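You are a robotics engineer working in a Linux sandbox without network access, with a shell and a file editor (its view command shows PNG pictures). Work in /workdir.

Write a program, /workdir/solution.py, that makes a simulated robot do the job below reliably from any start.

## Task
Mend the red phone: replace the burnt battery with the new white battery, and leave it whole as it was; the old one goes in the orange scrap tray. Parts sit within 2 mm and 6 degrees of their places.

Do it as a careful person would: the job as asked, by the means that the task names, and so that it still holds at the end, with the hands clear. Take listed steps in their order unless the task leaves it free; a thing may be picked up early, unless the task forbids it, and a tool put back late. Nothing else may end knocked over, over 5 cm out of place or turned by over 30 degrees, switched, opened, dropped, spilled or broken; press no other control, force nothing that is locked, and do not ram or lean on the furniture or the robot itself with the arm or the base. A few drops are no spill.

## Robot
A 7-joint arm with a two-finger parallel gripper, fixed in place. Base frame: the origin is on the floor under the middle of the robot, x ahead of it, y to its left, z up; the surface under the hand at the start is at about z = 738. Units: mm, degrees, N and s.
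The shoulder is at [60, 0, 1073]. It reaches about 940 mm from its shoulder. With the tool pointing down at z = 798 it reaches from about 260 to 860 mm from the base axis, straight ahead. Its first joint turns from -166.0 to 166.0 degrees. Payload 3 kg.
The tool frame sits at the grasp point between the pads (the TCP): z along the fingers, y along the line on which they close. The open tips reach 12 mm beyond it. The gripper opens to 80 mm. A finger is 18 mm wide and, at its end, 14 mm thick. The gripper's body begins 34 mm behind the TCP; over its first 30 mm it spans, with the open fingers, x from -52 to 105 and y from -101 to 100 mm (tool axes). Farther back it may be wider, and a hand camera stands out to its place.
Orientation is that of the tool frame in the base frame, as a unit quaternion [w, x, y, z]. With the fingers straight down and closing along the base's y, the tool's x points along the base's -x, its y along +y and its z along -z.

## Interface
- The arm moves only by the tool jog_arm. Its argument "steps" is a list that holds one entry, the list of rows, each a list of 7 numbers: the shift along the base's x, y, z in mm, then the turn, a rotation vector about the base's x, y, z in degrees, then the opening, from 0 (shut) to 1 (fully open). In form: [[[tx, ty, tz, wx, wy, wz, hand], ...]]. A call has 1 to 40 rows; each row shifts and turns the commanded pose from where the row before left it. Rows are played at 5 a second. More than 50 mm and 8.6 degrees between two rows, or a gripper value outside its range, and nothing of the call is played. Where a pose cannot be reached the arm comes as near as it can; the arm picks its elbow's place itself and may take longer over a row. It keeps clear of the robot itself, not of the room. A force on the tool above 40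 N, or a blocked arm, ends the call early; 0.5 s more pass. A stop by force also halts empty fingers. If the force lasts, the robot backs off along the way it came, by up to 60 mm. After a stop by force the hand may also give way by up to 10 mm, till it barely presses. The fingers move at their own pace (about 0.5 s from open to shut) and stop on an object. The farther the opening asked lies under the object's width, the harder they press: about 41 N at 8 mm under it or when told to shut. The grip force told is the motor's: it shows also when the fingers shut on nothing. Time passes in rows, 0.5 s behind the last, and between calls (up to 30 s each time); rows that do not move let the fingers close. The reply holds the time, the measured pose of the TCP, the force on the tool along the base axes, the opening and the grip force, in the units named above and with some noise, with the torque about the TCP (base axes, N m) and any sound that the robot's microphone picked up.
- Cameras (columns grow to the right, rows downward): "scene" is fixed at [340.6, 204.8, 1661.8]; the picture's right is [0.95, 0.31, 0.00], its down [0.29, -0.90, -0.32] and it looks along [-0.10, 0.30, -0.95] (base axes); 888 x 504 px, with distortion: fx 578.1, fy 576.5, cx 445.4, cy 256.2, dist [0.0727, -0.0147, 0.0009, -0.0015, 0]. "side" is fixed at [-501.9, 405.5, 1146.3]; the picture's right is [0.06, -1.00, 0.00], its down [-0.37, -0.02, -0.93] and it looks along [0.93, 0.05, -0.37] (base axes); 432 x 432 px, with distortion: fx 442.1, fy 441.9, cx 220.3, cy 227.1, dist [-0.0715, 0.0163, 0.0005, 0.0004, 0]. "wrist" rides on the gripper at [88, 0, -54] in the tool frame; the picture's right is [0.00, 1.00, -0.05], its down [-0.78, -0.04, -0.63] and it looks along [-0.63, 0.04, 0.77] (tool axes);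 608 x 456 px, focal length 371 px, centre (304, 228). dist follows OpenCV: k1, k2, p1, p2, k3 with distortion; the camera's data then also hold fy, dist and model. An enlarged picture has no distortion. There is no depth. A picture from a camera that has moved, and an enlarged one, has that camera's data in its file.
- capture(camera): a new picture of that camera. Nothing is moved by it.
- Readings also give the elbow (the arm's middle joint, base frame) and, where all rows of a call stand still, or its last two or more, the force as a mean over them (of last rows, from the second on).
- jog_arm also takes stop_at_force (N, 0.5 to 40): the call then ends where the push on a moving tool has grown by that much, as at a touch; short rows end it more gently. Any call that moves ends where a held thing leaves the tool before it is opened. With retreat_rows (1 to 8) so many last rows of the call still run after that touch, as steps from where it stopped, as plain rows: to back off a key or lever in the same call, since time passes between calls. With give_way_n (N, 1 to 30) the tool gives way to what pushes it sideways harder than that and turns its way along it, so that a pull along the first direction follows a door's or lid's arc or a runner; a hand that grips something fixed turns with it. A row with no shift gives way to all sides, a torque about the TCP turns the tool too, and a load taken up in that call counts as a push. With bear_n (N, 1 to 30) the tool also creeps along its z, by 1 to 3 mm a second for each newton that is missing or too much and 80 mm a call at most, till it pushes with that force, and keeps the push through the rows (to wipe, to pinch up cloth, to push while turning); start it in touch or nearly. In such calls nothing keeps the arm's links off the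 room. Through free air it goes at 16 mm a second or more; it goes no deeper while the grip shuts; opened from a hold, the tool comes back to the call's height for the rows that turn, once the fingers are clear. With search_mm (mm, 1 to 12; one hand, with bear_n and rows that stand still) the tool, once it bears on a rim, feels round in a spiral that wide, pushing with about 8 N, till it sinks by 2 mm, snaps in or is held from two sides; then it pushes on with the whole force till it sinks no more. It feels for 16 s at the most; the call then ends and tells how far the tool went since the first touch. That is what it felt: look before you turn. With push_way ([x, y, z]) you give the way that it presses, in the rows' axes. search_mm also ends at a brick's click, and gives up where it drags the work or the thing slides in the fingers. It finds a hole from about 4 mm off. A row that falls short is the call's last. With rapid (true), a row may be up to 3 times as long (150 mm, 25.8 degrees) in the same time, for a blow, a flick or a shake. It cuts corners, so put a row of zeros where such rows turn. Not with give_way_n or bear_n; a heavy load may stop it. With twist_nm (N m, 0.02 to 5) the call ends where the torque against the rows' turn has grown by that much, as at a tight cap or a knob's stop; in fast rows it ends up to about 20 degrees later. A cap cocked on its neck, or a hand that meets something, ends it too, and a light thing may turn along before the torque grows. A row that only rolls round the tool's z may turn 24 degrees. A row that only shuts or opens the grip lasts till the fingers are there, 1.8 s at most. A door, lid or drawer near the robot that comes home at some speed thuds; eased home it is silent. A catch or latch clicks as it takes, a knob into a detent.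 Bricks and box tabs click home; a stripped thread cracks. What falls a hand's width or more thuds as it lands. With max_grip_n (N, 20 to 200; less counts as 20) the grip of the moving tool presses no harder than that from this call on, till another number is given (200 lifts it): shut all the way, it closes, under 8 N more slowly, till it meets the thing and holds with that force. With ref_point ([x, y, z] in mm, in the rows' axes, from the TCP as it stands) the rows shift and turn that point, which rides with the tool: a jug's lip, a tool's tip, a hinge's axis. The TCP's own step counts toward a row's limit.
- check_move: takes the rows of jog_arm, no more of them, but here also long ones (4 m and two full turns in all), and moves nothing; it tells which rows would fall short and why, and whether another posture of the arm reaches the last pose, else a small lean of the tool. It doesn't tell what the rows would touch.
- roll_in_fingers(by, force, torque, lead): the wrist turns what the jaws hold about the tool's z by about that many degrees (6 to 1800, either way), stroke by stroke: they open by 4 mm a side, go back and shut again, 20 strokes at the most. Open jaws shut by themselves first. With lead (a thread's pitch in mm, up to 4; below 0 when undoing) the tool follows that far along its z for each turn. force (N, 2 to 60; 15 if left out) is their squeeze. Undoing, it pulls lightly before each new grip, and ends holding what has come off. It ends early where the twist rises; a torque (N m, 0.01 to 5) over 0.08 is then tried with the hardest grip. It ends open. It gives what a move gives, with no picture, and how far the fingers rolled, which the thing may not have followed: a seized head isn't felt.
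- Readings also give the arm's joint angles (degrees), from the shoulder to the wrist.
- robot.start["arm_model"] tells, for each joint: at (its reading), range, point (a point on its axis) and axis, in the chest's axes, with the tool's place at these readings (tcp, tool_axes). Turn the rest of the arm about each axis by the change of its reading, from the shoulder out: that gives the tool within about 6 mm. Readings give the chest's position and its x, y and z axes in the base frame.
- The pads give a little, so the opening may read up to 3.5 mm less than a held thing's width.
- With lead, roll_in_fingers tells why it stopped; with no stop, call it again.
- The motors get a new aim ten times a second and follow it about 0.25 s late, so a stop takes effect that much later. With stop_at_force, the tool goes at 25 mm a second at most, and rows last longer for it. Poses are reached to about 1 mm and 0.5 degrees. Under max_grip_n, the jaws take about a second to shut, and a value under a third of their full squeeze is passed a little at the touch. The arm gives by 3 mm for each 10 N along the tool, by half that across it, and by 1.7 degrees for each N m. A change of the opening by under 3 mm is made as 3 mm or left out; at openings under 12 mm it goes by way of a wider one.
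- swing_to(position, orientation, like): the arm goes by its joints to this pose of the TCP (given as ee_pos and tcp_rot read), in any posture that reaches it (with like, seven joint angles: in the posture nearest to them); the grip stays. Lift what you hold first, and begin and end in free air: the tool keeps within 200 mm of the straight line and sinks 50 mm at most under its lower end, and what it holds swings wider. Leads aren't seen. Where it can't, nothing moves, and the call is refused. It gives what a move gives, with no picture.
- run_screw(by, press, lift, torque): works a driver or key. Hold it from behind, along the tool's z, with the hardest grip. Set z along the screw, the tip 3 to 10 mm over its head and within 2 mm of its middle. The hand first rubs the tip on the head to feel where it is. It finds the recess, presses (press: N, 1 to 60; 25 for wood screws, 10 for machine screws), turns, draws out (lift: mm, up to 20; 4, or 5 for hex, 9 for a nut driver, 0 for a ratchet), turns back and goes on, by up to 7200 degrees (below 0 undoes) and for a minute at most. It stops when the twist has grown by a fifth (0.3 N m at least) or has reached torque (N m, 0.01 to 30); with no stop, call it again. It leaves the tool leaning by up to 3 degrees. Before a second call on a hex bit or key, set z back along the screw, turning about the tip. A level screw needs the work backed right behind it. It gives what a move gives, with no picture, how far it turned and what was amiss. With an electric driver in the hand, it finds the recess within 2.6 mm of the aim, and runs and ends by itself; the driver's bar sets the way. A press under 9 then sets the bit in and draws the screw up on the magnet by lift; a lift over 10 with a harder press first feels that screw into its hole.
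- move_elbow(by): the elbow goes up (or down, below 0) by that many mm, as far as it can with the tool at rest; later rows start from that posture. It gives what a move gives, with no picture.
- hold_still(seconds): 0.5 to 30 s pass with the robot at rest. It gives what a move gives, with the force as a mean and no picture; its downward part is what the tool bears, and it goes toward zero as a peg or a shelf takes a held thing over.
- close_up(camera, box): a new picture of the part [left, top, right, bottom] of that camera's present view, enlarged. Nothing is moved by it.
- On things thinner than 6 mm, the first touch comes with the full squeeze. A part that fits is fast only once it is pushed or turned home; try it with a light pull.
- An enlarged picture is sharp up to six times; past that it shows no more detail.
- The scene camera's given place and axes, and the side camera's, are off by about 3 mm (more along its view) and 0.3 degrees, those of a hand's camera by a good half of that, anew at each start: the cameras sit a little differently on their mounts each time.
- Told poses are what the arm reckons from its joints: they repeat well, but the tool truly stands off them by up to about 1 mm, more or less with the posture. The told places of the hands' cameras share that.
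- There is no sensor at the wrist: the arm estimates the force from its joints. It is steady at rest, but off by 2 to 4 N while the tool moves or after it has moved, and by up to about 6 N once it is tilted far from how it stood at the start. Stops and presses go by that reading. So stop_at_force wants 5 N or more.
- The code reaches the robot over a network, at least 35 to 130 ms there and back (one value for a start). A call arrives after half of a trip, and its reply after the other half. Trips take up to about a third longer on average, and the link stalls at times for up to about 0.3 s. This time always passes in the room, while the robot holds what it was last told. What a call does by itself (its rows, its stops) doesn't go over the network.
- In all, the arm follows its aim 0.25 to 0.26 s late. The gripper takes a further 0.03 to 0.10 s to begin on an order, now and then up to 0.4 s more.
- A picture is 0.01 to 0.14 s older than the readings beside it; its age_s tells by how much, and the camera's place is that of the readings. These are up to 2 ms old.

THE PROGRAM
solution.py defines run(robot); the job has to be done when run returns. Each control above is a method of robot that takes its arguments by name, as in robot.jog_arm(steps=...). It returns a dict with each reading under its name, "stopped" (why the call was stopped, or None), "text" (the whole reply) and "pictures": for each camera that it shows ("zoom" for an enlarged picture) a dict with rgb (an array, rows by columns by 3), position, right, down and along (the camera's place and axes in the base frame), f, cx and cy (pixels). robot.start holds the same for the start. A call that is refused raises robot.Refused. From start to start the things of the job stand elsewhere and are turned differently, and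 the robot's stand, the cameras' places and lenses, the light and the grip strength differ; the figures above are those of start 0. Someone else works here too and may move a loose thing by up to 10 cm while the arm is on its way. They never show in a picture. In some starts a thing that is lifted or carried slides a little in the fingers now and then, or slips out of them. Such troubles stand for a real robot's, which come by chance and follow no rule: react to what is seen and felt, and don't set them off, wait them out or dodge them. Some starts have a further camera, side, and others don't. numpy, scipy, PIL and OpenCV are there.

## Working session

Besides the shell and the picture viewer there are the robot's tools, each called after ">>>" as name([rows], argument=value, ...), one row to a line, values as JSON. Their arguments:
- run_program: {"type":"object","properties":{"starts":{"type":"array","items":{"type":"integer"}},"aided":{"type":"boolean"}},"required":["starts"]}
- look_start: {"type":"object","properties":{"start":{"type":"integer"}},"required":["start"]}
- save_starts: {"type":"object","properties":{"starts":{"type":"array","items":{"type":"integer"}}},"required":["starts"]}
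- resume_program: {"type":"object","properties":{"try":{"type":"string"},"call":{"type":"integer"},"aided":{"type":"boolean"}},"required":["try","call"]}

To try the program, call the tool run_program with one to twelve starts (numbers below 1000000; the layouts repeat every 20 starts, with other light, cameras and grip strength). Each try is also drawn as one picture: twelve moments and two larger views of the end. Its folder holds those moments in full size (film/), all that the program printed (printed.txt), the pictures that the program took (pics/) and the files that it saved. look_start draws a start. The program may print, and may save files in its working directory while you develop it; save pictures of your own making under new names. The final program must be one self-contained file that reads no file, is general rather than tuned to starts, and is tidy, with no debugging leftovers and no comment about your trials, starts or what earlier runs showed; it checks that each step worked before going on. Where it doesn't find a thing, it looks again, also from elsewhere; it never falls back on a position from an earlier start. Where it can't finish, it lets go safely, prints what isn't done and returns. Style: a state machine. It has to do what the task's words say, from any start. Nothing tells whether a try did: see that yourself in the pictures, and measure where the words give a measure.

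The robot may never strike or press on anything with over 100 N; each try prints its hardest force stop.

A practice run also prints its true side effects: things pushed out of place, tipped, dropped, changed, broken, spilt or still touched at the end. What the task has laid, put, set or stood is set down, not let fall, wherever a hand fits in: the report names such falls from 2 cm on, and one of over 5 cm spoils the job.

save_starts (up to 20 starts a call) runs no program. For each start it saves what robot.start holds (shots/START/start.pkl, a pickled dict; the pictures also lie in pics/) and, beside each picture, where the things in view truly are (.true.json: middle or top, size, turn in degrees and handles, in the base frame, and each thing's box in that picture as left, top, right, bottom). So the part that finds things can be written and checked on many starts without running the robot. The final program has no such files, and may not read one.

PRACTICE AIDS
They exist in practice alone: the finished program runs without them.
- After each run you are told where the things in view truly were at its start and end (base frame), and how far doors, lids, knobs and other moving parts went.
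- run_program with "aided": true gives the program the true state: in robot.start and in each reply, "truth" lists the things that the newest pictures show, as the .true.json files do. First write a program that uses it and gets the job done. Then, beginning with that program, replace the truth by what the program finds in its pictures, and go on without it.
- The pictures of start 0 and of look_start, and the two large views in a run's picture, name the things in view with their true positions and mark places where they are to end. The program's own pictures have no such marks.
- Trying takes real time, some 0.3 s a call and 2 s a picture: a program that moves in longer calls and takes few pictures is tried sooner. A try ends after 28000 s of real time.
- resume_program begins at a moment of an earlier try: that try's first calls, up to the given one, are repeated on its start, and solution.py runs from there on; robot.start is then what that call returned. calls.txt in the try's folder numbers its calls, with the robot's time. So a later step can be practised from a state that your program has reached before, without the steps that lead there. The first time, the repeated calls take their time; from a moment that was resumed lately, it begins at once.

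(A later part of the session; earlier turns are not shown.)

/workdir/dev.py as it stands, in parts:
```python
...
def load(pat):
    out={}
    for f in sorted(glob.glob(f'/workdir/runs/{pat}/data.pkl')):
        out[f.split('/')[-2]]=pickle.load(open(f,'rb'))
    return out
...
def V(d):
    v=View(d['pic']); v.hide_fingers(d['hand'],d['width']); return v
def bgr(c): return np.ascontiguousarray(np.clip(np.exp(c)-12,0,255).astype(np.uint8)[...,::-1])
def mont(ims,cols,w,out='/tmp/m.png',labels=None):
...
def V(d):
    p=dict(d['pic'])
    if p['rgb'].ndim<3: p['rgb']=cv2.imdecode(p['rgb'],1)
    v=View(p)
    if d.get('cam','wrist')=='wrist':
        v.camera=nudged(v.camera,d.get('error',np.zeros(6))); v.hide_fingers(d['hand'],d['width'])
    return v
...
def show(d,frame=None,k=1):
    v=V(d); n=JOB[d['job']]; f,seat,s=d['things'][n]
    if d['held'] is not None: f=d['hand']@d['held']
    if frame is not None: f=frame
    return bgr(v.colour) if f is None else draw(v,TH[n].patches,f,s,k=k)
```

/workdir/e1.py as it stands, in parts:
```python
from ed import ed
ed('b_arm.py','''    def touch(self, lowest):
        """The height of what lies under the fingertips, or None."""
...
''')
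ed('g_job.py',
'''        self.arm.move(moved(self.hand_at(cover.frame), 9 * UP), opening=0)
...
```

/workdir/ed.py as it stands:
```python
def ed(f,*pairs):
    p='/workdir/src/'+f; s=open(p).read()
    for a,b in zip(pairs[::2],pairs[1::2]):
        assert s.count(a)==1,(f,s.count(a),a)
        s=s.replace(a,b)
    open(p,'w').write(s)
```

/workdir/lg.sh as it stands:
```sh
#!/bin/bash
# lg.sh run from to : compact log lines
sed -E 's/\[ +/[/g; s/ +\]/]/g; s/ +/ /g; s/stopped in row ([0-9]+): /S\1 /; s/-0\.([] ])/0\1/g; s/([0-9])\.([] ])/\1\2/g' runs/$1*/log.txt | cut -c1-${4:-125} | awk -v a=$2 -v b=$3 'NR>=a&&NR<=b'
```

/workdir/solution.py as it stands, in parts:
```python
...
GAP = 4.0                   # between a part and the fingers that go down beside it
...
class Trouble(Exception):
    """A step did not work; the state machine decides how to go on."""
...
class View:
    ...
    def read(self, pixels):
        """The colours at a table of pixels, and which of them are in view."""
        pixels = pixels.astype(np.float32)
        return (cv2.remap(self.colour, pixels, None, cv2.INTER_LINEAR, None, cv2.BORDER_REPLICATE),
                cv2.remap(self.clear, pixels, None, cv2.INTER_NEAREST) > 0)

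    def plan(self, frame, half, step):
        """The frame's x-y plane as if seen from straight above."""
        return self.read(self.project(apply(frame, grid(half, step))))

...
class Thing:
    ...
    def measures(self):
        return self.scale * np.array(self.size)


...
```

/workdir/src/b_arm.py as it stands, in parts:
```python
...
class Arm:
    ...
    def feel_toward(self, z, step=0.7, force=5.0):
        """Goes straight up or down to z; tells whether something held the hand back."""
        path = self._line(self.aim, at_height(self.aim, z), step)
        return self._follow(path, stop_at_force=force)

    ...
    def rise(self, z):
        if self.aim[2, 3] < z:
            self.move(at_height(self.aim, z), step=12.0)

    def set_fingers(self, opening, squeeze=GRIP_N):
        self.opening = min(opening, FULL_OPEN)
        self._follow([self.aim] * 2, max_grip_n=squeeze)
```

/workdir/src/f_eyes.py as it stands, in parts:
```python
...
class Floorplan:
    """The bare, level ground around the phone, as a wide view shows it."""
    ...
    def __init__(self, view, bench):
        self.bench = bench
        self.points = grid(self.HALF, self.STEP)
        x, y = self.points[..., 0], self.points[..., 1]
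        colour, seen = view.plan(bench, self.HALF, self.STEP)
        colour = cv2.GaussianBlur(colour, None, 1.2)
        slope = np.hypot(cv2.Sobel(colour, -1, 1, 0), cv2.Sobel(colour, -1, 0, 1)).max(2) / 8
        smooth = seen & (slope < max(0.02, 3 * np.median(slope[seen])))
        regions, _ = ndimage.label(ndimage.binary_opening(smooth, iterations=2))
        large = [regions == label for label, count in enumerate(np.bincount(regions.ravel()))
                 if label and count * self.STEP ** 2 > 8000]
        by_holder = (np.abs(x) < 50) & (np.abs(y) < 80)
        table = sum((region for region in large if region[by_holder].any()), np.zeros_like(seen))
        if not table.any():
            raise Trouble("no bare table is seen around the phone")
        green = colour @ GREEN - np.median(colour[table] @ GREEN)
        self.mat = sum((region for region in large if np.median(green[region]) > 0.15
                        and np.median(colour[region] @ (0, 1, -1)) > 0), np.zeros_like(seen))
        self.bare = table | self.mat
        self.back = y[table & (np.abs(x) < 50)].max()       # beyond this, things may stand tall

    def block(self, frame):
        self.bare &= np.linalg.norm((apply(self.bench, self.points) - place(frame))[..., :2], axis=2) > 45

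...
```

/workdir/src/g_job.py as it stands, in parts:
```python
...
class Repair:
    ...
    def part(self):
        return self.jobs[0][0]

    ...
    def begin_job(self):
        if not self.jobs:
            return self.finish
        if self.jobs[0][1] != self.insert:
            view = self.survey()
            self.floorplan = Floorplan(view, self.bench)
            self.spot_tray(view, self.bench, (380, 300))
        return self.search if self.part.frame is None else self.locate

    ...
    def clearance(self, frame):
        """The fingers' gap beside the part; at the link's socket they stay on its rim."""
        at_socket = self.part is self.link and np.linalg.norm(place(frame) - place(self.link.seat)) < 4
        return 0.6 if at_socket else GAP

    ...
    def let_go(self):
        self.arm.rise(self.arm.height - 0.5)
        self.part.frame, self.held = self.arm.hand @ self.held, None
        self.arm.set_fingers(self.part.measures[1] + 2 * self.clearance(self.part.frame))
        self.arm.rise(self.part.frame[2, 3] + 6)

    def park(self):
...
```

View /tmp/m.png

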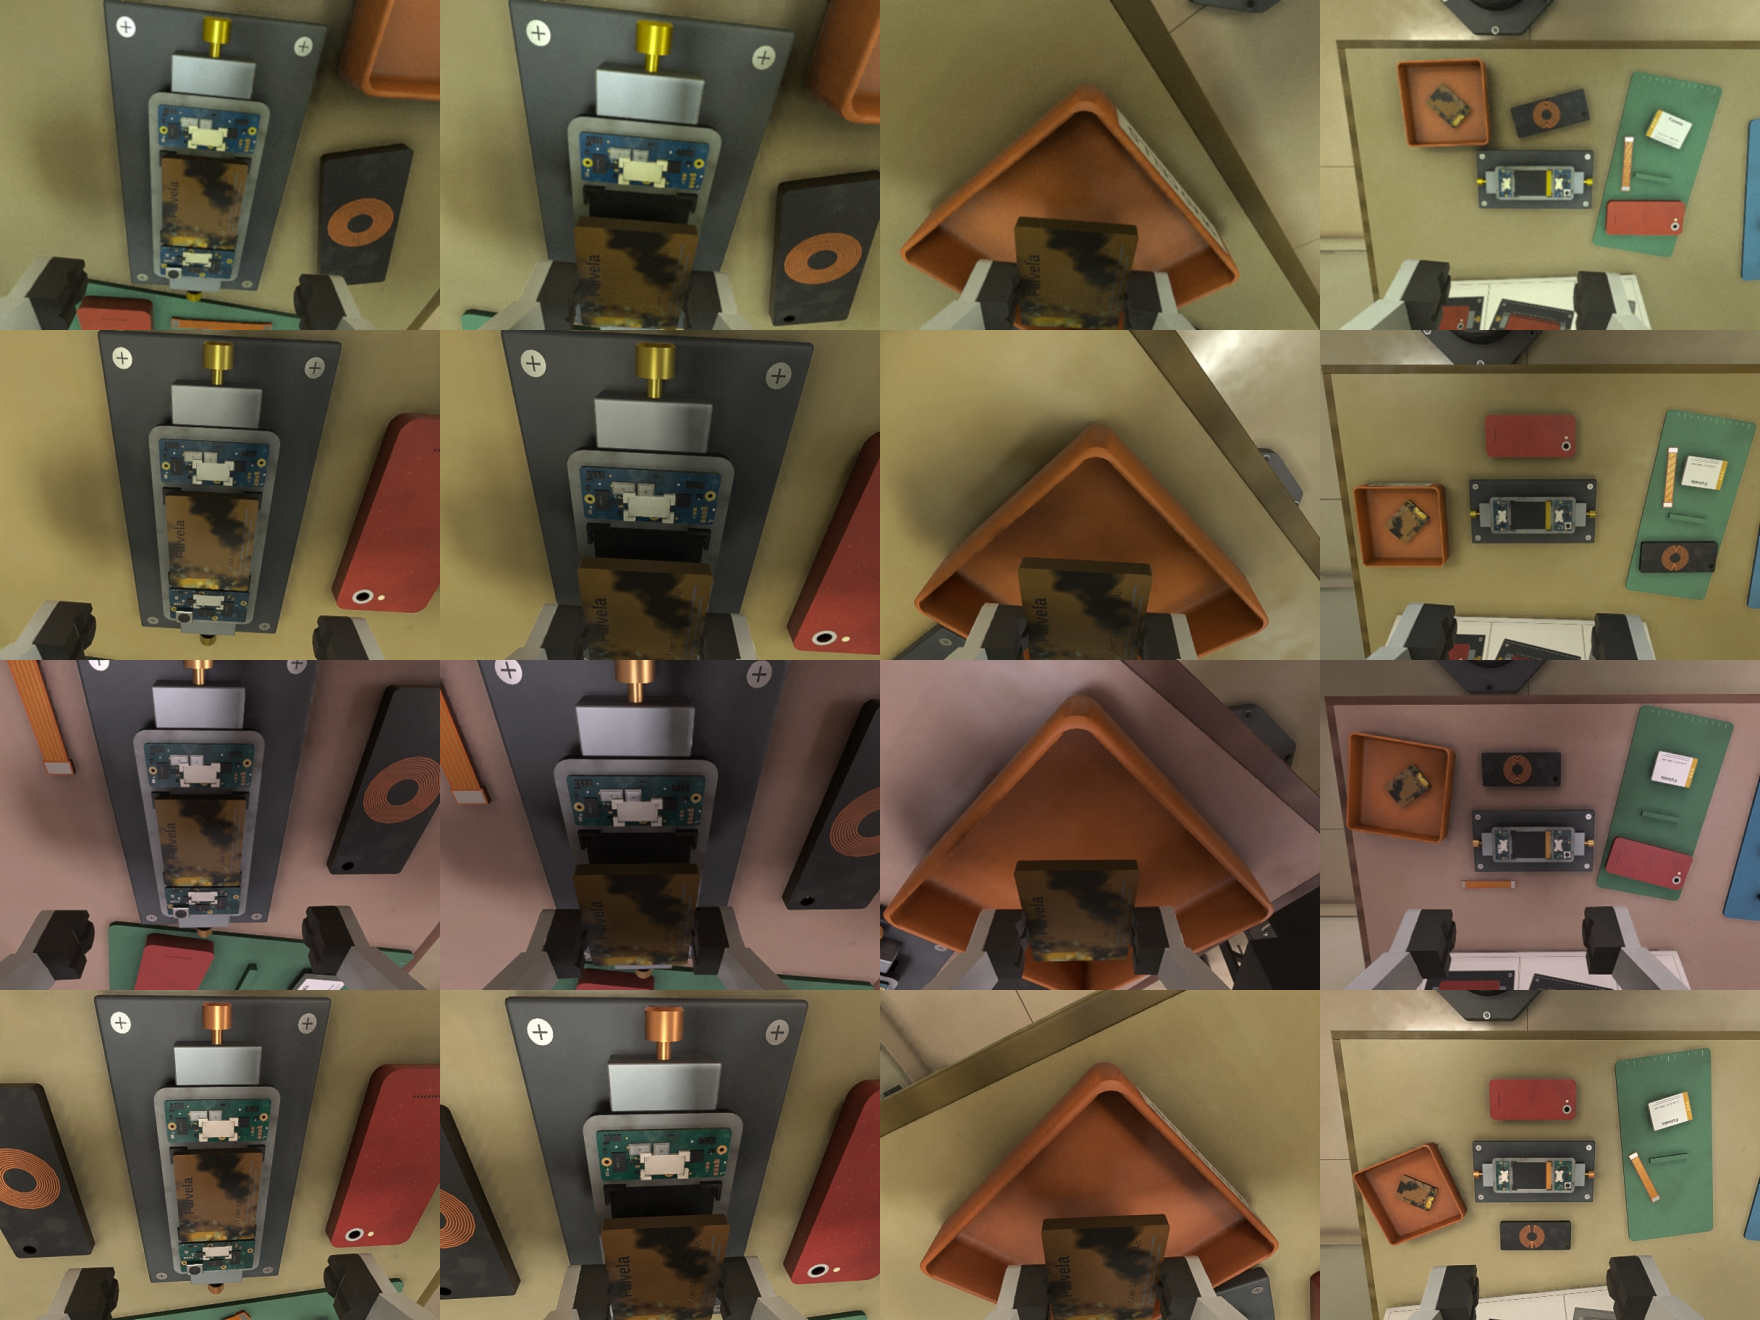

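```bash
cd /workdir && cat > /tmp/e.py <<'E'
from ed import ed
ed('g_job.py',
'''        self.arm.rise(self.arm.height - 0.5)
        self.part.frame, self.held = self.arm.hand @ self.held, None
        self.arm.set_fingers(self.part.measures[1] + 2 * self.clearance(self.part.frame))
        self.arm.rise(self.part.frame[2, 3] + 6)
''','''        self.arm.rise(self.arm.height)
        self.part.frame, self.held = self.arm.hand @ self.held, None
        self.arm.withdraw(self.part.measures[1] + 2 * GAP, self.part.frame[2, 3] + 7)
''',
'''            self.floorplan = Floorplan(view, self.bench)
''','''            self.floorplan = self.floorplan or Floorplan(view, self.bench)
            self.floorplan.update(view)
''')
ed('b_arm.py','''    def set_fingers(self''','''    def withdraw(self, opening, z):
        """Opens the fingers and draws them up to z, opening wider if they catch on something."""
        for wider in (0, 4, 8):
            self.set_fingers(opening + wider)
            if self.reading["grip_force"] < 5 and not self.feel_toward(z, step=3.0, force=10.0):
                return
        raise Trouble("the fingers do not come free")

    def set_fingers(self''')
ed('f_eyes.py','''        colour, seen = view.plan(bench, self.HALF, self.STEP)
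        colour = cv2.GaussianBlur(colour, None, 1.2)
        slope = np.hypot(cv2.Sobel(colour, -1, 1, 0), cv2.Sobel(colour, -1, 0, 1)).max(2) / 8
        smooth = seen & (slope < max(0.02, 3 * np.median(slope[seen])))
        regions, _ = ndimage.label(ndimage.binary_opening(smooth, iterations=2))
''','''        colour, smooth = self._read(view)
        regions, _ = ndimage.label(smooth)
''','''np.zeros_like(seen))
        if not''','''np.zeros_like(smooth))
        if not''','''np.zeros_like(seen))
        self.bare = table | self.mat
''','''np.zeros_like(smooth))
        self.colour = colour
        self.bare = self.ground = table | self.mat
''','''    def block(self''','''    def _read(self, view):
        colour, seen = view.plan(self.bench, self.HALF, self.STEP)
        colour = cv2.GaussianBlur(colour, None, 1.2)
        slope = np.hypot(cv2.Sobel(colour, -1, 1, 0), cv2.Sobel(colour, -1, 0, 1)).max(2) / 8
        smooth = seen & (slope < max(0.02, 3 * np.median(slope[seen])))
        return colour, ndimage.binary_opening(smooth, iterations=2)

    def update(self, view):
        """Bare is the ground that still looks as it did at first."""
        colour, smooth = self._read(view)
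        change = colour - self.colour
        change -= np.median(change[self.ground], axis=0)
        self.bare = self.ground & smooth & (np.abs(change).max(2) < 0.25)

    def block(self''','self.bare &= np','self.bare = self.bare & (np','axis=2) > 45','axis=2) > 45)')
E
python3 /tmp/e.py 2>/dev/null || python3 -c "exec(open('/tmp/e.py').read())"; cat src/*.py > solution.py
cat > /tmp/a.py <<'E'
from dev import *
R=load('022_start4*')
ims=[]
for k,D in R.items():
    S=[d for d in D if d['state']=='begin_job']
    fp=Floorplan(V(S[0]),S[0]['bench']); d=S[2]; fp.update(V(d))
    c,seen=V(d).plan(d['bench'],fp.HALF,fp.STEP)
    i=bgr(c); i[~fp.bare]//=2
    ims.append(i[::-1])
mont(ims,4,400)
E
python3 -c "exec(open('/tmp/a.py').read())"
```

```text
(no output)
```

View /tmp/m.png

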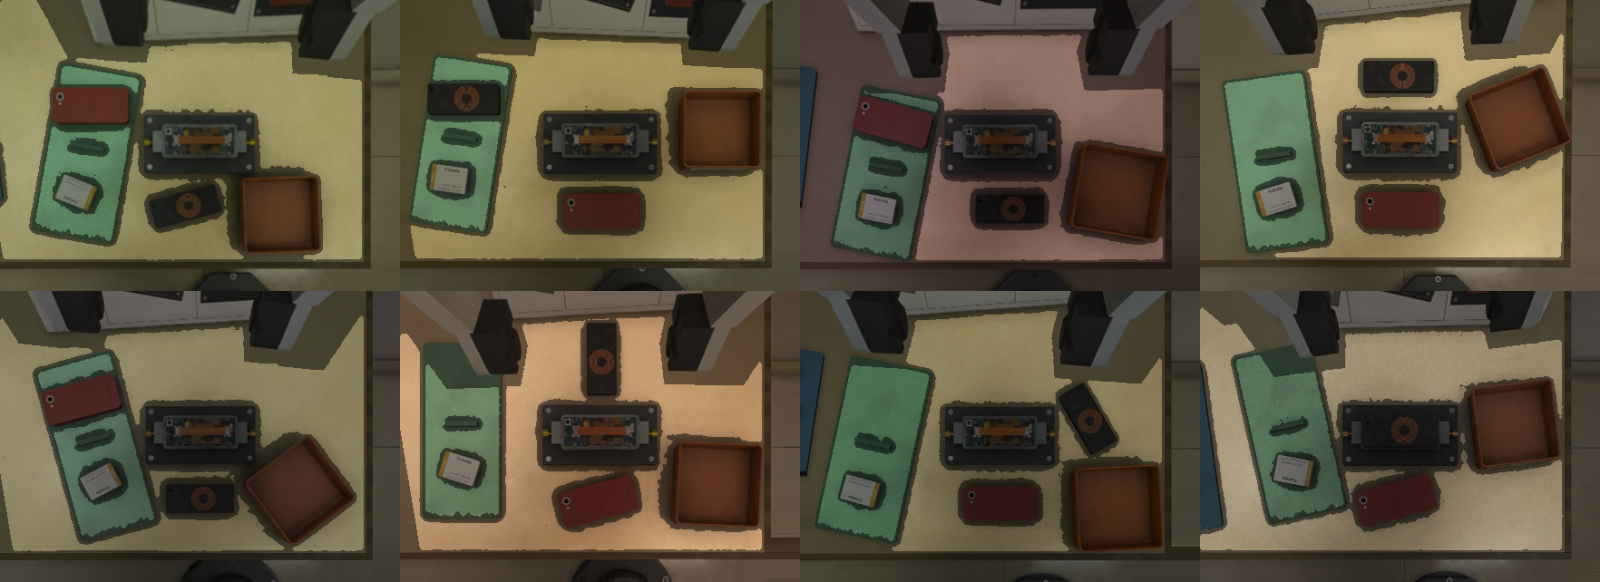

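>>> run_program(starts=[50,51,52,53,54,55,56,57,58,59,69,62], aided=true)

```text
start 50: the program ran to its end; ended at 435 s after 239 calls; force stops 0; side effects: none; picture: runs/023_start50/film.png
truly, at the start (base frame, mm): white battery middle [117.0, 532.0, 750.0], turned 117.0 degrees; red back cover middle [292.0, 443.0, 767.0], turned -52.0 degrees; scrap top [397.0, 318.0, 741.0], turned -62.0 degrees; orange scrap tray middle [397.0, 318.0, 751.0], turned -62.0 degrees; leaflet middle [497.0, 654.0, 861.0], turned -52.0 degrees; green parts mat middle [162.0, 569.0, 742.0], turned -53.0 degrees
truly, at the end (base frame, mm): white battery middle [294.0, 441.0, 765.0], turned -52.0 degrees; black inner cover middle [292.0, 443.0, 767.0], turned -52.0 degrees; red back cover middle [292.0, 443.0, 767.0], turned -52.0 degrees; orange scrap tray middle [397.0, 318.0, 751.0], turned -62.0 degrees; green parts mat middle [162.0, 569.0, 742.0], turned -53.0 degrees; leaflet middle [497.0, 654.0, 861.0], turned -52.0 degrees; gold aerial block middle [111.0, 725.0, 749.0], turned -66.0 degrees; narrow blue board middle [163.0, 768.0, 749.0], turned -66.0 degrees; camera module middle [42.0, 719.0, 750.0], turned -66.0 degrees; square shield can middle [86.0, 779.0, 748.0], turned -66.0 degrees; blue parts mat middle [55.0, 769.0, 742.0], turned -66.0 degrees; red buzzer motor middle [-20.0, 708.0, 750.0], turned -66.0 degrees
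The battery is replaced and the phone is whole.

start 51: the program ran to its end; ended at 488 s after 272 calls; force stops 0; side effects: none; picture: runs/023_start51/film.png
truly, at the start (base frame, mm): white battery middle [86.0, 682.0, 750.0], turned 120.0 degrees; red back cover middle [310.0, 549.0, 765.0], turned -51.0 degrees; scrap top [424.0, 415.0, 741.0], turned -66.0 degrees
truly, at the end (base frame, mm): white battery middle [312.0, 547.0, 764.0], turned -51.0 degrees; red back cover middle [310.0, 549.0, 765.0], turned -51.0 degrees; scrap top [424.0, 415.0, 741.0], turned -66.0 degrees; orange scrap tray middle [424.0, 415.0, 751.0], turned -66.0 degrees; green parts mat middle [137.0, 729.0, 742.0], turned -45.0 degrees; leaflet middle [541.0, 733.0, 867.0], turned -43.0 degrees; gold aerial block middle [106.0, 869.0, 750.0], turned -51.0 degrees; camera module middle [38.0, 843.0, 751.0], turned -51.0 degrees; narrow blue board middle [147.0, 926.0, 750.0], turned -51.0 degrees; red buzzer motor middle [-21.0, 815.0, 751.0], turned -51.0 degrees
orange ribbon link, grip: a finger landed on something
black inner cover, locate: it is not where it was
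The battery is replaced and the phone is whole.

start 52: the program ran to its end; ended at 429 s after 243 calls; force stops 0; side effects: none; picture: runs/023_start52/film.png
truly, at the start (base frame, mm): white battery middle [386.0, 460.0, 746.0], turned 109.0 degrees; red back cover middle [490.0, 305.0, 762.0], turned -85.0 degrees; scrap top [447.0, 108.0, 737.0], turned -64.0 degrees; green parts mat middle [441.0, 471.0, 739.0], turned -82.0 degrees; orange scrap tray middle [447.0, 108.0, 748.0], turned -64.0 degrees
truly, at the end (base frame, mm): white battery middle [490.0, 303.0, 760.0], turned -85.0 degrees; red back cover middle [490.0, 305.0, 762.0], turned -85.0 degrees; scrap top [447.0, 108.0, 737.0], turned -64.0 degrees; green parts mat middle [441.0, 471.0, 739.0], turned -82.0 degrees; orange scrap tray middle [447.0, 108.0, 748.0], turned -64.0 degrees; leaflet middle [788.0, 335.0, 858.0], turned -100.0 degrees; gold aerial block middle [494.0, 690.0, 747.0], turned -81.0 degrees; camera module middle [417.0, 703.0, 748.0], turned -81.0 degrees; narrow blue board middle [565.0, 720.0, 746.0], turned -81.0 degrees
The battery is replaced and the phone is whole.

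start 53: the program ran to its end; ended at 439 s after 251 calls; force stops 0; side effects: none; picture: runs/023_start53/film.png
truly, at the start (base frame, mm): white battery middle [144.0, 590.0, 754.0], turned 120.0 degrees; red back cover middle [348.0, 558.0, 771.0], turned -41.0 degrees; scrap top [417.0, 401.0, 745.0], turned -56.0 degrees; orange scrap tray middle [417.0, 401.0, 756.0], turned -56.0 degrees; green parts mat middle [178.0, 649.0, 747.0], turned -32.0 degrees
truly, at the end (base frame, mm): white battery middle [351.0, 556.0, 770.0], turned -41.0 degrees; red back cover middle [348.0, 558.0, 771.0], turned -41.0 degrees; scrap top [417.0, 401.0, 745.0], turned -56.0 degrees; orange scrap tray middle [417.0, 401.0, 756.0], turned -56.0 degrees; green parts mat middle [178.0, 649.0, 747.0], turned -32.0 degrees; leaflet middle [583.0, 761.0, 868.0], turned -43.0 degrees; gold aerial block middle [81.0, 787.0, 754.0], turned -47.0 degrees; narrow blue board middle [116.0, 846.0, 754.0], turned -47.0 degrees; camera module middle [17.0, 761.0, 756.0], turned -47.0 degrees; square shield can middle [37.0, 834.0, 754.0], turned -47.0 degrees; red buzzer motor middle [-38.0, 731.0, 755.0], turned -47.0 degrees
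The battery is replaced and the phone is whole.

start 54: the program ran to its end; ended at 434 s after 255 calls; force stops 0; side effects: none; picture: runs/023_start54/film.png
truly, at the start (base frame, mm): white battery middle [75.0, 598.0, 754.0], turned -38.0 degrees; red back cover middle [283.0, 528.0, 770.0], turned -45.0 degrees; scrap top [426.0, 402.0, 745.0], turned -44.0 degrees; orange scrap tray middle [426.0, 402.0, 755.0], turned -44.0 degrees; green parts mat middle [122.0, 640.0, 746.0], turned -43.0 degrees
truly, at the end (base frame, mm): white battery middle [285.0, 526.0, 768.0], turned -45.0 degrees; red back cover middle [283.0, 528.0, 770.0], turned -45.0 degrees; orange scrap tray middle [426.0, 402.0, 755.0], turned -44.0 degrees; green parts mat middle [122.0, 640.0, 746.0], turned -43.0 degrees; leaflet middle [480.0, 736.0, 865.0], turned -46.0 degrees; gold aerial block middle [22.0, 807.0, 754.0], turned -57.0 degrees; narrow blue board middle [74.0, 862.0, 754.0], turned -57.0 degrees; camera module middle [-53.0, 788.0, 755.0], turned -57.0 degrees
The battery is replaced and the phone is whole.

start 55: the program ran to its end; ended at 419 s after 250 calls; force stops 0; side effects: none; picture: runs/023_start55/film.png
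truly, at the start (base frame, mm): white battery middle [54.0, 667.0, 754.0], turned -49.0 degrees; red back cover middle [291.0, 565.0, 768.0], turned -46.0 degrees; scrap top [452.0, 478.0, 745.0], turned -34.0 degrees; orange scrap tray middle [452.0, 478.0, 755.0], turned -34.0 degrees; green parts mat middle [111.0, 703.0, 746.0], turned -59.0 degrees
truly, at the end (base frame, mm): white battery middle [293.0, 563.0, 767.0], turned -46.0 degrees; red back cover middle [291.0, 565.0, 768.0], turned -46.0 degrees; scrap top [452.0, 478.0, 745.0], turned -34.0 degrees; orange scrap tray middle [452.0, 478.0, 755.0], turned -34.0 degrees; green parts mat middle [111.0, 703.0, 746.0], turned -59.0 degrees; leaflet middle [536.0, 723.0, 872.0], turned -48.0 degrees; gold aerial block middle [62.0, 846.0, 753.0], turned -63.0 degrees; narrow blue board middle [117.0, 894.0, 753.0], turned -63.0 degrees; camera module middle [-10.0, 833.0, 755.0], turned -63.0 degrees; square shield can middle [36.0, 896.0, 753.0], turned -63.0 degrees
The battery is replaced and the phone is whole.

start 56: the program ran to its end; ended at 12 s after 12 calls; force stops 0; side effects: none; picture: runs/023_start56/film.png
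truly, at the start (base frame, mm): white battery middle [70.0, 533.0, 750.0], turned -11.0 degrees; red back cover middle [238.0, 477.0, 765.0], turned -45.0 degrees; scrap top [281.0, 300.0, 741.0], turned -4.0 degrees; green parts mat middle [108.0, 590.0, 742.0], turned -32.0 degrees; red buzzer motor middle [-161.0, 681.0, 749.0], turned -45.0 degrees
truly, at the end (base frame, mm): white battery middle [70.0, 533.0, 750.0], turned -11.0 degrees; red back cover middle [238.0, 477.0, 765.0], turned -45.0 degrees; scrap top [281.0, 300.0, 741.0], turned -4.0 degrees; green parts mat middle [108.0, 590.0, 742.0], turned -32.0 degrees; red buzzer motor middle [-161.0, 681.0, 749.0], turned -45.0 degrees
red back cover, find_phone: a pose was out of reach
red back cover, recover: a pose was out of reach
red back cover, recover: a pose was out of reach
red back cover, recover: a pose was out of reach
red back cover, recover: a pose was out of reach
red back cover, recover: a pose was out of reach
red back cover, recover: a pose was out of reach
red back cover, recover: a pose was out of reach
The hand could not be cleared: a pose was out of reach
Not done: park the red back cover, park the black inner cover, park the orange ribbon link, scrap the burnt battery, insert the white battery, insert the orange ribbon link, insert the black inner cover, insert the red back cover

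start 57: the program ran to its end; ended at 363 s after 199 calls; force stops 0; side effects: none; picture: runs/023_start57/film.png
truly, at the start (base frame, mm): white battery middle [43.0, 597.0, 750.0], turned 164.0 degrees; red back cover middle [264.0, 503.0, 765.0], turned -46.0 degrees; scrap top [376.0, 357.0, 741.0], turned -56.0 degrees; orange scrap tray middle [376.0, 357.0, 751.0], turned -56.0 degrees
truly, at the end (base frame, mm): white battery middle [43.0, 597.0, 750.0], turned 164.0 degrees; orange ribbon link middle [141.0, 635.0, 742.0], turned 59.0 degrees; black inner cover middle [339.0, 593.0, 741.0], turned -136.0 degrees; red back cover middle [190.0, 428.0, 742.0], turned -31.0 degrees; burnt battery middle [375.0, 356.0, 743.0], turned -10.0 degrees; scrap top [376.0, 357.0, 741.0], turned -56.0 degrees; orange scrap tray middle [376.0, 357.0, 751.0], turned -56.0 degrees; green parts mat middle [85.0, 636.0, 742.0], turned -48.0 degrees; leaflet middle [483.0, 663.0, 865.0], turned -48.0 degrees; gold aerial block middle [68.0, 814.0, 750.0], turned -46.0 degrees; camera module middle [4.0, 786.0, 751.0], turned -46.0 degrees; red buzzer motor middle [-52.0, 755.0, 751.0], turned -46.0 degrees; narrow blue board middle [102.0, 874.0, 750.0], turned -46.0 degrees; square shield can middle [24.0, 860.0, 749.0], turned -46.0 degrees
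burnt battery, scrap: stopped in row 12: the held thing left the tool; the commanded pose is now the measured one
burnt battery, grip: a finger landed on something
burnt battery, grip: a finger landed on something
burnt battery, grip: a finger landed on something
burnt battery, grip: a finger landed on something
burnt battery, grip: a finger landed on something
burnt battery, grip: a finger landed on something
burnt battery, grip: a finger landed on something
Not done: scrap the burnt battery, insert the white battery, insert the orange ribbon link, insert the black inner cover, insert the red back cover

start 58: the program ran to its end; ended at 492 s after 283 calls; force stops 0; side effects: none; picture: runs/023_start58/film.png
truly, at the start (base frame, mm): white battery middle [218.0, 646.0, 752.0], turned 110.0 degrees; red back cover middle [397.0, 521.0, 768.0], turned -49.0 degrees; scrap top [543.0, 388.0, 743.0], turned -51.0 degrees; orange scrap tray middle [543.0, 388.0, 753.0], turned -51.0 degrees
truly, at the end (base frame, mm): white battery middle [399.0, 519.0, 767.0], turned -49.0 degrees; red back cover middle [397.0, 521.0, 768.0], turned -49.0 degrees; burnt battery middle [541.0, 386.0, 745.0], turned -5.0 degrees; scrap top [543.0, 388.0, 743.0], turned -51.0 degrees; orange scrap tray middle [543.0, 388.0, 753.0], turned -51.0 degrees; green parts mat middle [257.0, 699.0, 744.0], turned -39.0 degrees; leaflet middle [652.0, 679.0, 868.0], turned -41.0 degrees; gold aerial block middle [167.0, 828.0, 751.0], turned -40.0 degrees; camera module middle [103.0, 787.0, 753.0], turned -40.0 degrees; red buzzer motor middle [47.0, 745.0, 752.0], turned -40.0 degrees; narrow blue board middle [200.0, 896.0, 751.0], turned -40.0 degrees
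black inner cover, lift: stopped in row 5: the held thing left the tool; the commanded pose is now the measured one
The battery is replaced and the phone is whole.

start 59: the program ran to its end; ended at 476 s after 277 calls; force stops 0; side effects: none; picture: runs/023_start59/film.png
truly, at the start (base frame, mm): white battery middle [67.0, 584.0, 758.0], turned -13.0 degrees; red back cover middle [234.0, 539.0, 774.0], turned -38.0 degrees; scrap top [361.0, 416.0, 749.0], turned -41.0 degrees; green parts mat middle [87.0, 647.0, 750.0], turned -19.0 degrees; gold aerial block middle [-48.0, 784.0, 757.0], turned -50.0 degrees; orange scrap tray middle [361.0, 416.0, 759.0], turned -41.0 degrees; camera module middle [-116.0, 760.0, 758.0], turned -50.0 degrees; red buzzer motor middle [-174.0, 732.0, 758.0], turned -50.0 degrees; narrow blue board middle [-8.0, 842.0, 757.0], turned -50.0 degrees
truly, at the end (base frame, mm): white battery middle [237.0, 537.0, 773.0], turned -38.0 degrees; orange ribbon link middle [236.0, 537.0, 777.0], turned -34.0 degrees; black inner cover middle [256.0, 343.0, 749.0], turned -53.0 degrees; red back cover middle [169.0, 451.0, 750.0], turned -38.0 degrees; burnt battery middle [362.0, 416.0, 751.0], turned 4.0 degrees; scrap top [361.0, 416.0, 749.0], turned -41.0 degrees; orange scrap tray middle [361.0, 416.0, 759.0], turned -41.0 degrees; green parts mat middle [87.0, 647.0, 750.0], turned -19.0 degrees; leaflet middle [438.0, 722.0, 871.0], turned -38.0 degrees; gold aerial block middle [-48.0, 784.0, 757.0], turned -50.0 degrees; narrow blue board middle [-8.0, 842.0, 757.0], turned -50.0 degrees
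orange ribbon link, press: it stands 1.0 mm proud
orange ribbon link, locate: it is not felt where it was seen
orange ribbon link, locate: it is not felt where it was seen
orange ribbon link, locate: it is not felt where it was seen
orange ribbon link, locate: it is not felt where it was seen
orange ribbon link, locate: it is not felt where it was seen
orange ribbon link, locate: it is not felt where it was seen
orange ribbon link, locate: it is not felt where it was seen
Not done: insert the orange ribbon link, insert the black inner cover, insert the red back cover

start 69: the program ran to its end; ended at 453 s after 264 calls; force stops 0; side effects: none; picture: runs/023_start69/film.png
truly, at the start (base frame, mm): white battery middle [132.0, 714.0, 751.0], turned 125.0 degrees; red back cover middle [296.0, 638.0, 768.0], turned -44.0 degrees; scrap top [434.0, 524.0, 742.0], turned -37.0 degrees; orange scrap tray middle [434.0, 524.0, 753.0], turned -37.0 degrees
truly, at the end (base frame, mm): white battery middle [298.0, 636.0, 766.0], turned -44.0 degrees; black inner cover middle [296.0, 638.0, 768.0], turned -44.0 degrees; red back cover middle [296.0, 638.0, 768.0], turned -44.0 degrees; burnt battery middle [435.0, 525.0, 744.0], turned -82.0 degrees; scrap top [434.0, 524.0, 742.0], turned -37.0 degrees; orange scrap tray middle [434.0, 524.0, 753.0], turned -37.0 degrees; green parts mat middle [169.0, 768.0, 743.0], turned -31.0 degrees; leaflet middle [500.0, 824.0, 869.0], turned -43.0 degrees; gold aerial block middle [57.0, 889.0, 750.0], turned -36.0 degrees; camera module middle [1.0, 848.0, 751.0], turned -36.0 degrees; narrow blue board middle [83.0, 953.0, 750.0], turned -36.0 degrees; red buzzer motor middle [-47.0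, 805.0, 751.0], turned -36.0 degrees; square shield can middle [12.0, 922.0, 749.0], turned -36.0 degrees; blue parts mat middle [-10.0, 896.0, 743.0], turned -36.0 degrees
The battery is replaced and the phone is whole.

start 62: the program ran to its end; ended at 534 s after 326 calls; force stops 0; side effects: none; picture: runs/023_start62/film.png
truly, at the start (base frame, mm): white battery middle [527.0, 360.0, 758.0], turned 69.0 degrees; red back cover middle [608.0, 164.0, 774.0], turned -90.0 degrees; scrap top [494.0, 36.0, 749.0], turned -87.0 degrees; orange scrap tray middle [494.0, 36.0, 760.0], turned -87.0 degrees
truly, at the end (base frame, mm): white battery middle [607.0, 161.0, 772.0], turned -90.0 degrees; red back cover middle [608.0, 164.0, 774.0], turned -89.0 degrees; scrap top [494.0, 36.0, 749.0], turned -87.0 degrees; orange scrap tray middle [494.0, 36.0, 760.0], turned -87.0 degrees; green parts mat middle [592.0, 349.0, 751.0], turned -100.0 degrees; leaflet middle [874.0, 141.0, 871.0], turned -87.0 degrees; gold aerial block middle [677.0, 536.0, 759.0], turned -83.0 degrees; camera module middle [609.0, 550.0, 760.0], turned -83.0 degrees; red buzzer motor middle [546.0, 557.0, 760.0], turned -83.0 degrees; narrow blue board middle [740.0, 561.0, 759.0], turned -83.0 degrees
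The battery is replaced and the phone is whole.
```

```bash
cd /workdir; head -12 runs/023_start56/log.txt | cut -c1-600; echo; ls runs/023_start56; head -8 runs/023_start56/calls.txt | cut -c1-700
```

```text
find_phone red back cover
   1 PIC 0 scene T[238. 477. 770.][-45.   0.   0.] tilt 0
   spot [1.0, 0.57, 0.56, 0.56] [240.  472.  771.5][132.   0.   0.]
   2 PIC 1 wrist T[238. 477. 770.][-45.   0.   0.] tilt 0
   spot [0.86, 0.51, 0.51, 0.48] [224.  468.  771.5][150.   0.   0.]
   3 3.2 [ -59.7  372.  1026.2][5.8 3.4 0.5] F [-0.3  0.3 -0.6] w 80.0 0.0   SHORT time: 3.2
ee_pos: [-59.0, 372.0, 1038.2]
tcp_rot: [-0.03, -0.05, 0.998, 0.003]
force: [-0.3, 0.3, -0.6]
moment: [-0.11, -0.04, 0.0]
gripper_width: 80.0
grip_force: 0.0

calls.txt
data.pkl
film
film.png
log.txt
pics
printed.txt
solution.py
1 0.1 s capture
2 0.8 s capture
3 3.2 s jog_arm
4 5.1 s jog_arm
5 5.9 s jog_arm
6 6.7 s jog_arm
7 7.5 s jog_arm
8 8.4 s jog_arm
```

```bash
cd /workdir && for s in 59 ; do echo == $s; n=$(grep -n -m1 "^TROUBLE" runs/023_start$s/log.txt | cut -d: -f1); ./lg.sh 023_start$s $((n-52)) $((n+18)) 110; done
```

```text
== 59
 183 327.9 [45.8 0.7 -3.2][-1.3 0.3 -1.2] F [-0.7 1.2 0.7] w 12.8 31.4 
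 184 329.1 [44.9 1.2 -3.3][-1.3 0.3 -1.2] F [-1.2 0.2 0.1] w 12.8 30.7 
 185 330.4 [44.9 1.2 -3.3][-1.3 0.3 -1.2] F [-1.2 0.2 0.1] w 12.8 30.6 
 186 331.6 [45.8 0.7 -3.2][-1.3 0.3 -1.2] F [-0.8 0.9 1] w 12.8 30.8 
 187 332.8 [45.8 0.7 -3.2][-1.3 0.3 -1.2] F [-0.8 0.9 1.1] w 12.8 31.2 
 188 334.0 [45 1.1 -3.2][-1.3 0.3 -1.2] F [-0.7 1 0.7] w 12.8 30.8 
 189 335.8 [44.7 1.6 -5.1][-1.3 0.3 -1.2] F [-0.3 0.7 0.6] w 12.8 30.9 S6 the force on the tool changed by as 
 190 337.0 [44.7 2 -5.4][-1.3 0.3 -1.2] F [-0.3 1.1 4.9] w 12.8 30.9 
 191 338.1 [44.7 1.8 -3.4][-1.3 0.3 -1.2] F [-0.5 2.1 -0.7] w 12.8 31.3 
 192 339.3 [43.9 -1.1 -3.4][-1.3 0.3 -1.2] F [-0.1 0.9 0.1] w 12.8 30.8 
 193 340.5 [43.1 -0.6 -3.4][-1.3 0.3 -1.2] F [-0.4 0.8 0.1] w 12.8 30.8 
 194 341.7 [43 -1.1 -3.5][-1.3 0.3 -1.2] F [-0.1 1.2 -0.6] w 12.8 31.5 
 195 343.5 [43.2 -1 -5.1][-1.3 0.3 -1.2] F [-1.2 1.7 0.2] w 12.8 30.9 S6 the force on the tool changed by as m
 196 344.6 [43.2 -0.9 -5.1][-1.3 0.3 -1.1] F [-1.3 1.4 2.8] w 12.8 30.6 
 197 345.9 [43.4 -0.6 -3.1][-1.3 0.3 -1.2] F [-0.8 1.6 -0.3] w 12.8 31.1 
 198 347.0 [45.9 -0.9 -3.3][-1.3 0.3 -1.2] F [-0.5 1.4 -0.4] w 12.8 31.4 
 199 348.2 [45.9 -0.8 -3.3][-1.3 0.3 -1.2] F [-0.5 1.5 -0.3] w 12.8 31.4 
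 200 349.4 [44.4 -1 -3.6][-1.3 0.3 -1.2] F [-0.3 1.3 0.1] w 12.8 31.5 
 201 350.6 [45.2 -1.5 -3.5][-1.3 0.3 -1.2] F [0 1.4 1.2] w 12.8 31.7 
 202 351.8 [45.9 -0.9 -3.1][-1.3 0.3 -1.2] F [-0.6 2 0.3] w 12.8 31.4 
 203 353.0 [45.9 -0.9 -3][-1.3 0.3 -1.2] F [-0.5 2 0.4] w 12.8 30.8 
 204 354.6 [44.6 -1.3 -5.4][-1.3 0.3 -1.2] F [-0.3 1.1 1] w 12.8 30.6 S5 the force on the tool changed by as m
 205 355.8 [44.4 -1.1 -5.4][-1.3 0.3 -1.1] F [-0.8 1.9 2.7] w 12.8 30.9 
 206 357.0 [44.6 -1 -3.1][-1.3 0.3 -1.2] F [-0.7 1.1 0.4] w 12.8 31.2 
 207 358.2 [43.4 0.9 -3.2][-1.3 0.3 -1.2] F [-1.1 1 0] w 12.8 30.7 
 208 359.8 [43.6 1.1 -5.3][-1.3 0.3 -1.2] F [-1.2 1.1 -0.5] w 12.8 31.0 S5 the force on the tool changed by as
 209 360.9 [43.7 0.6 -5.3][-1.2 0.3 -1.2] F [-2.2 -0.7 3] w 12.8 30.9 
 210 362.1 [43.7 0.8 -3.4][-1.3 0.3 -1.2] F [-0.9 1.2 0.4] w 12.8 31.1 
 211 363.4 [44.1 1.4 -3.2][-1.3 0.3 -1.2] F [-1 2 0.5] w 12.8 30.9 
 212 364.8 [44.2 1.4 -5.2][-1.3 0.3 -1.2] F [-1.2 1.4 0.9] w 12.8 31.0 S4 the force on the tool changed by as 
 213 366.0 [44.2 1.5 -5.4][-0.9 0.3 -1.1] F [-1.6 -0.3 5.2] w 12.8 30.5 
 214 367.2 [44.9 1.1 -5][-1.3 0.3 -1.2] F [-0.9 1.6 1] w 12.8 30.7 
 215 368.4 [44.9 1.1 -5][-1.3 0.3 -1.2] F [-0.9 1.7 0.8] w 21.8 0.0 
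 216 370.0 [44.4 0.8 7.1][-1.3 0.3 -1.2] F [-0.6 0.7 -0.1] w 21.8 0.0 
press orange ribbon link
 217 371.4 [3.2 0.3 6.9][-0.1 -0.1 0.1] F [-0.3 1 0.6] w 0.0 24.3 
 218 374.0 [3 0.5 -2.2][-0.1 -0.1 0.1] F [-1.4 1.2 1.6] w 0.0 24.2 S10 the force on the tool changed by as muc
 219 375.2 [3 0.7 -2.3][-0.1 0 0.3] F [-1.8 0.2 5.2] w 0.0 24.0 
 220 376.4 [3 0.7 -2.4][-0.1 0 0.3] F [-2 -0.8 7.6] w 0.0 24.0 
 221 377.6 [2.9 0.5 -2.4][-0.1 0 0.3] F [-0.9 1.8 9] w 0.0 23.7 
 222 378.7 [2.8 0.6 -2.5][-0.1 0 0.3] F [-0.6 -0.8 11.6] w 0.0 24.1 
 223 379.9 [2.8 0.6 -2.5][-0.2 0 0.4] F [-0.9 -2.1 14] w 0.0 24.3 
 224 381.1 [2.8 0.6 -2.5][-0.1 0 0.4] F [-1.3 -0.3 15.5] w 0.0 24.6 
 225 382.3 [2.8 0.6 -2.6][-0.1 0 0.4] F [-1.9 -2.2 20] w 0.0 24.3 
 226 383.5 [2.8 0.6 -2.6][-0.1 0 0.4] F [-2.2 -3.2 22.2] w 0.0 24.3 
 227 384.7 [2.8 0.7 -2.6][-0.1 0 0.5] F [-2.4 -4 24.5] w 0.0 24.1 
 228 385.9 [2.7 0.6 -2.6][-0.1 0 0.6] F [-0.7 -3.8 26.3] w 0.0 23.7 
 229 387.1 [2.8 0.6 -2.6][-0.1 0.1 0.7] F [-1.2 -2.1 27.7] w 0.0 24.2 
 230 388.2 [2.8 0.6 -2.7][-0.1 0.1 0.7] F [-1.5 -3 29.9] w 0.0 24.4 
 231 389.4 [2.8 0.6 -2.7][-0.1 0.1 0.7] F [-2 -4.8 34.5] w 0.0 24.2 
 232 392.0 [3.2 -1 -2.3][-0.1 0 0.4] F [0 4.5 3.6] w 0.0 24.2 
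 233 393.2 [2.7 -2.3 2.3][-0.1 -0.1 0.1] F [-0.2 0.7 -0.2] w 0.0 24.0 
TROUBLE it stands 1.0 mm proud
recover orange ribbon link
 234 394.4 [2.8 -2.7 11.7][-0.1 -0.1 0.1] F [-0.8 1.9 0.2] w 0.0 23.9 
begin_job orange ribbon link
locate orange ribbon link
 235 395.6 [2.8 -2.7 11.7][-0.1 -0.1 0.1] F [-0.7 1.9 0.2] w 0.0 24.3 
 236 396.8 [4.3 1.6 40.4][-0.1 0 0.3] F [-0.3 0.8 0.1] w 80.1 0.0 
 237 PIC 31 wrist T[2.1 -0.4 -2.2][4.2 0 0] tilt 0
 spot [0.94, 0.66, 0.51, 0.45] [2.6 0.3 0][4.8 0 0]
 spot [0.95, 0.66, 0.46, 0.46] [6.6 0.3 -5][4.8 0 0]
 spot [0.9, 0.61, 0.51, 0.48] [-7.4 -0.7 5][4.8 0 0]
 spot [0.93, 0.61, 0.43, 0.42] [9.6 -0.8 -10][4.8 0 0]
 spot [1.0, 0.57, 0.49, 0.52] [-10.4 0.3 10][4.8 0 0]
 fit [-9.2 -0.3 9][4 0 0] s 1.039 sup 0.64 view 1.00 
 238 398.2 [31.7 2.5 40][3.9 -0.1 -0.2] F [-0.7 0.8 0.4] w 0.0 19.5 
 239 403.6 [31.4 2.8 1.9][4 -0.1 -0.2] F [-0.1 1 1.8] w 0.0 19.5 
TROUBLE it is not felt where it was seen
recover orange ribbon link
 240 404.8 [31.5 2.9 11.8][4 -0.1 -0.2] F [0.3 1.4 -0.7] w 0.0 19.2 
```

```bash
cd /workdir && sed -n 6,30p runs/023_start56/log.txt | cut -c1-200; ./lg.sh 023_start59 1 400 120 | awk '/^inspect white/{f=1} f' | sed -n 5,42p; cat > /tmp/a.py <<'E'
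from dev import *
D=load('023_start59')['023_start59']
ims=[show(D[i],k=2) for i in (28,29,30)]+[bgr(V(D[31]).colour)]
mont(ims,2,800)
E
python3 -c "exec(open('/tmp/a.py').read())"
```

```text
   3 3.2 [ -59.7  372.  1026.2][5.8 3.4 0.5] F [-0.3  0.3 -0.6] w 80.0 0.0   SHORT time: 3.2
ee_pos: [-59.0, 372.0, 1038.2]
tcp_rot: [-0.03, -0.05, 0.998, 0.003]
force: [-0.3, 0.3, -0.6]
moment: [-0.11, -0.04, 0.0]
gripper_width: 80.0
grip_force: 0.0
joint angles: [24.3, -78.3, 63.5, 144.0, 64.7, 97.1, 50.7]
elbow: [-246.0, -57.1, 1173.0]
out of reach, approached as far as the arm
TROUBLE a pose was out of reach
recover red back cover
   4 5.1 [ -59.7  371.6 1046.3][5.8 3.3 0.5] F [ 0.9 -0.1  0.1] w 80.0 0.0   
   5 5.9 [ -59.7  371.7 1046.3][5.8 3.3 0.5] F [0.9 0.  0.1] w 80.0 0.1   SHORT time: 5.9
ee_pos: [-59.0, 371.7, 1058.3]
tcp_rot: [-0.029, -0.05, 0.998, 0.003]
force: [0.9, 0.0, 0.1]
moment: [0.02, 0.12, 0.05]
gripper_width: 80.0
grip_force: 0.1
joint angles: [16.5, -90.0, 59.8, 141.2, 68.5, 110.3, 46.5]
elbow: [-263.1, -21.1, 1114.2]
out of reach, approached as far as the arm 
TROUBLE a pose was out of reach
recover red back cover
 fit [3 0.2 -5][0 0 0] s 1.039 sup 0.98 view 1.00 
begin_job orange ribbon link
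locate orange ribbon link
 148 272.6 [-122.1 -37 12.1][119.7 0.2 0] F [0.2 0 1.4] w 80.1 0.1 
 149 PIC 28 wrist T[-124.1 -37.3 -28.2][120.2 0 0] tilt 0
 spot [1.0, 0.61, 0.48, 0.46] [-123.2 -36.5 -28.1][120 0 0]
 spot [1.0, 0.6, 0.48, 0.46] [-125.2 -33 -33.1][120 0 0]
 spot [1.0, 0.56, 0.48, 0.45] [-120.7 -40.8 -23.1][120 0 0]
 spot [0.72, 0.59, 0.45, 0.38] [-127.8 -26.5 -38.1][125 0 0]
 spot [1.0, 0.51, 0.49, 0.45] [-117 -49.1 -18.1][120 0 0]
 fit [-123.1 -37.2 -28.1][120 0 0] s 1.039 sup 0.91 view 1.00 
 150 274.3 [-142.9 -2.3 11.7][119.8 0.2 0] F [-1.1 0.1 0.9] w 0.0 22.4 
 151 279.1 [-143.1 -1.8 -28.4][119.8 0.2 0] F [0 1 2] w 0.0 22.4 S21 the force on the tool changed by as much as was ask
 152 280.3 [-143.2 -1.5 -28.4][119.8 0.2 0] F [-0.2 -0.3 5.9] w 0.0 22.4 
 fit [-123.2 -37 -28.4][120 0 0] s 1.039 sup 0.90 view 1.00 
grip orange ribbon link
 153 281.5 [-143.3 -1.6 -24.3][119.8 0.2 0] F [-0.5 1.2 0.3] w 0.0 22.2 
 154 282.9 [-143.3 -1.6 -24.3][119.8 0.2 0] F [-0.5 1.2 0.4] w 21.9 0.1 
 155 286.4 [-143.3 -1.4 -31.4][119.8 0.2 0] F [-0.2 0.7 0.6] w 21.9 0.1 S15 the force on the tool changed by as much as 
 156 287.6 [-143.3 -1.4 -31.2][119.7 0.2 0] F [-0.5 0.2 0.6] w 12.6 30.9 
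lift orange ribbon link
 157 291.0 [-142.9 -1.6 -15.1][119.7 0.2 0] F [0.2 1.2 -0.6] w 12.6 31.1 
 158 PIC 29 wrist T[-121.9 -36.9 -10.2][121.2 0 0] tilt 5
 held [-41.4 -1.3 4.5] [1.4 -0.3 0.7] SLID
 159 293.2 [-143 -1.9 11.4][119.7 0.2 0] F [-0.7 0.7 0.4] w 12.6 30.9 
insert orange ribbon link
 160 297.4 [44.7 0.2 11.8][-1.3 -0.1 -0.8] F [-1.3 1.4 0.2] w 12.8 30.9 
 161 PIC 30 wrist T[2.9 0.3 16.8][0.2 0 0] tilt 4
 held [-41.3 -0.8 4.7] [1.1 -0.4 1.4] 
 162 299.3 [44.6 0.3 11.7][-1.3 0.3 -1.2] F [-0.8 1.6 0.4] w 12.8 31.1 
 163 301.7 [43.8 0 -4.9][-1.2 0.4 -1.2] F [-1.7 0.1 0.7] w 12.8 31.5 S9 the force on the tool changed by as much as was 
 164 303.1 [44.1 -0.2 -5.1][-1.3 0.4 -1.1] F [-1.6 0.9 4.5] w 12.8 30.5 
 165 304.2 [44.3 -0.3 -3.5][-1.3 0.3 -1.2] F [-0.8 1.3 0.7] w 12.8 30.5 
 166 305.4 [45.8 0 -3.7][-1.3 0.3 -1.2] F [-0.6 2.2 0.7] w 12.8 30.7 
 167 306.9 [44.2 -0.1 -5.1][-1.2 0.4 -1.2] F [-2.3 2 1.2] w 12.8 30.9 S5 the force on the tool changed by as much as was
 168 308.1 [44.2 0 -5.2][-1.2 0.4 -1.2] F [-3.6 0.7 5.4] w 12.8 31.0 
 169 309.3 [45.7 0.2 -3.2][-1.3 0.3 -1.2] F [-0.8 1.7 -0.2] w 12.8 30.5 
 170 310.5 [43.6 0.7 -3.3][-1.3 0.3 -1.2] F [-0.5 1.4 0.8] w 12.8 31.3 
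```

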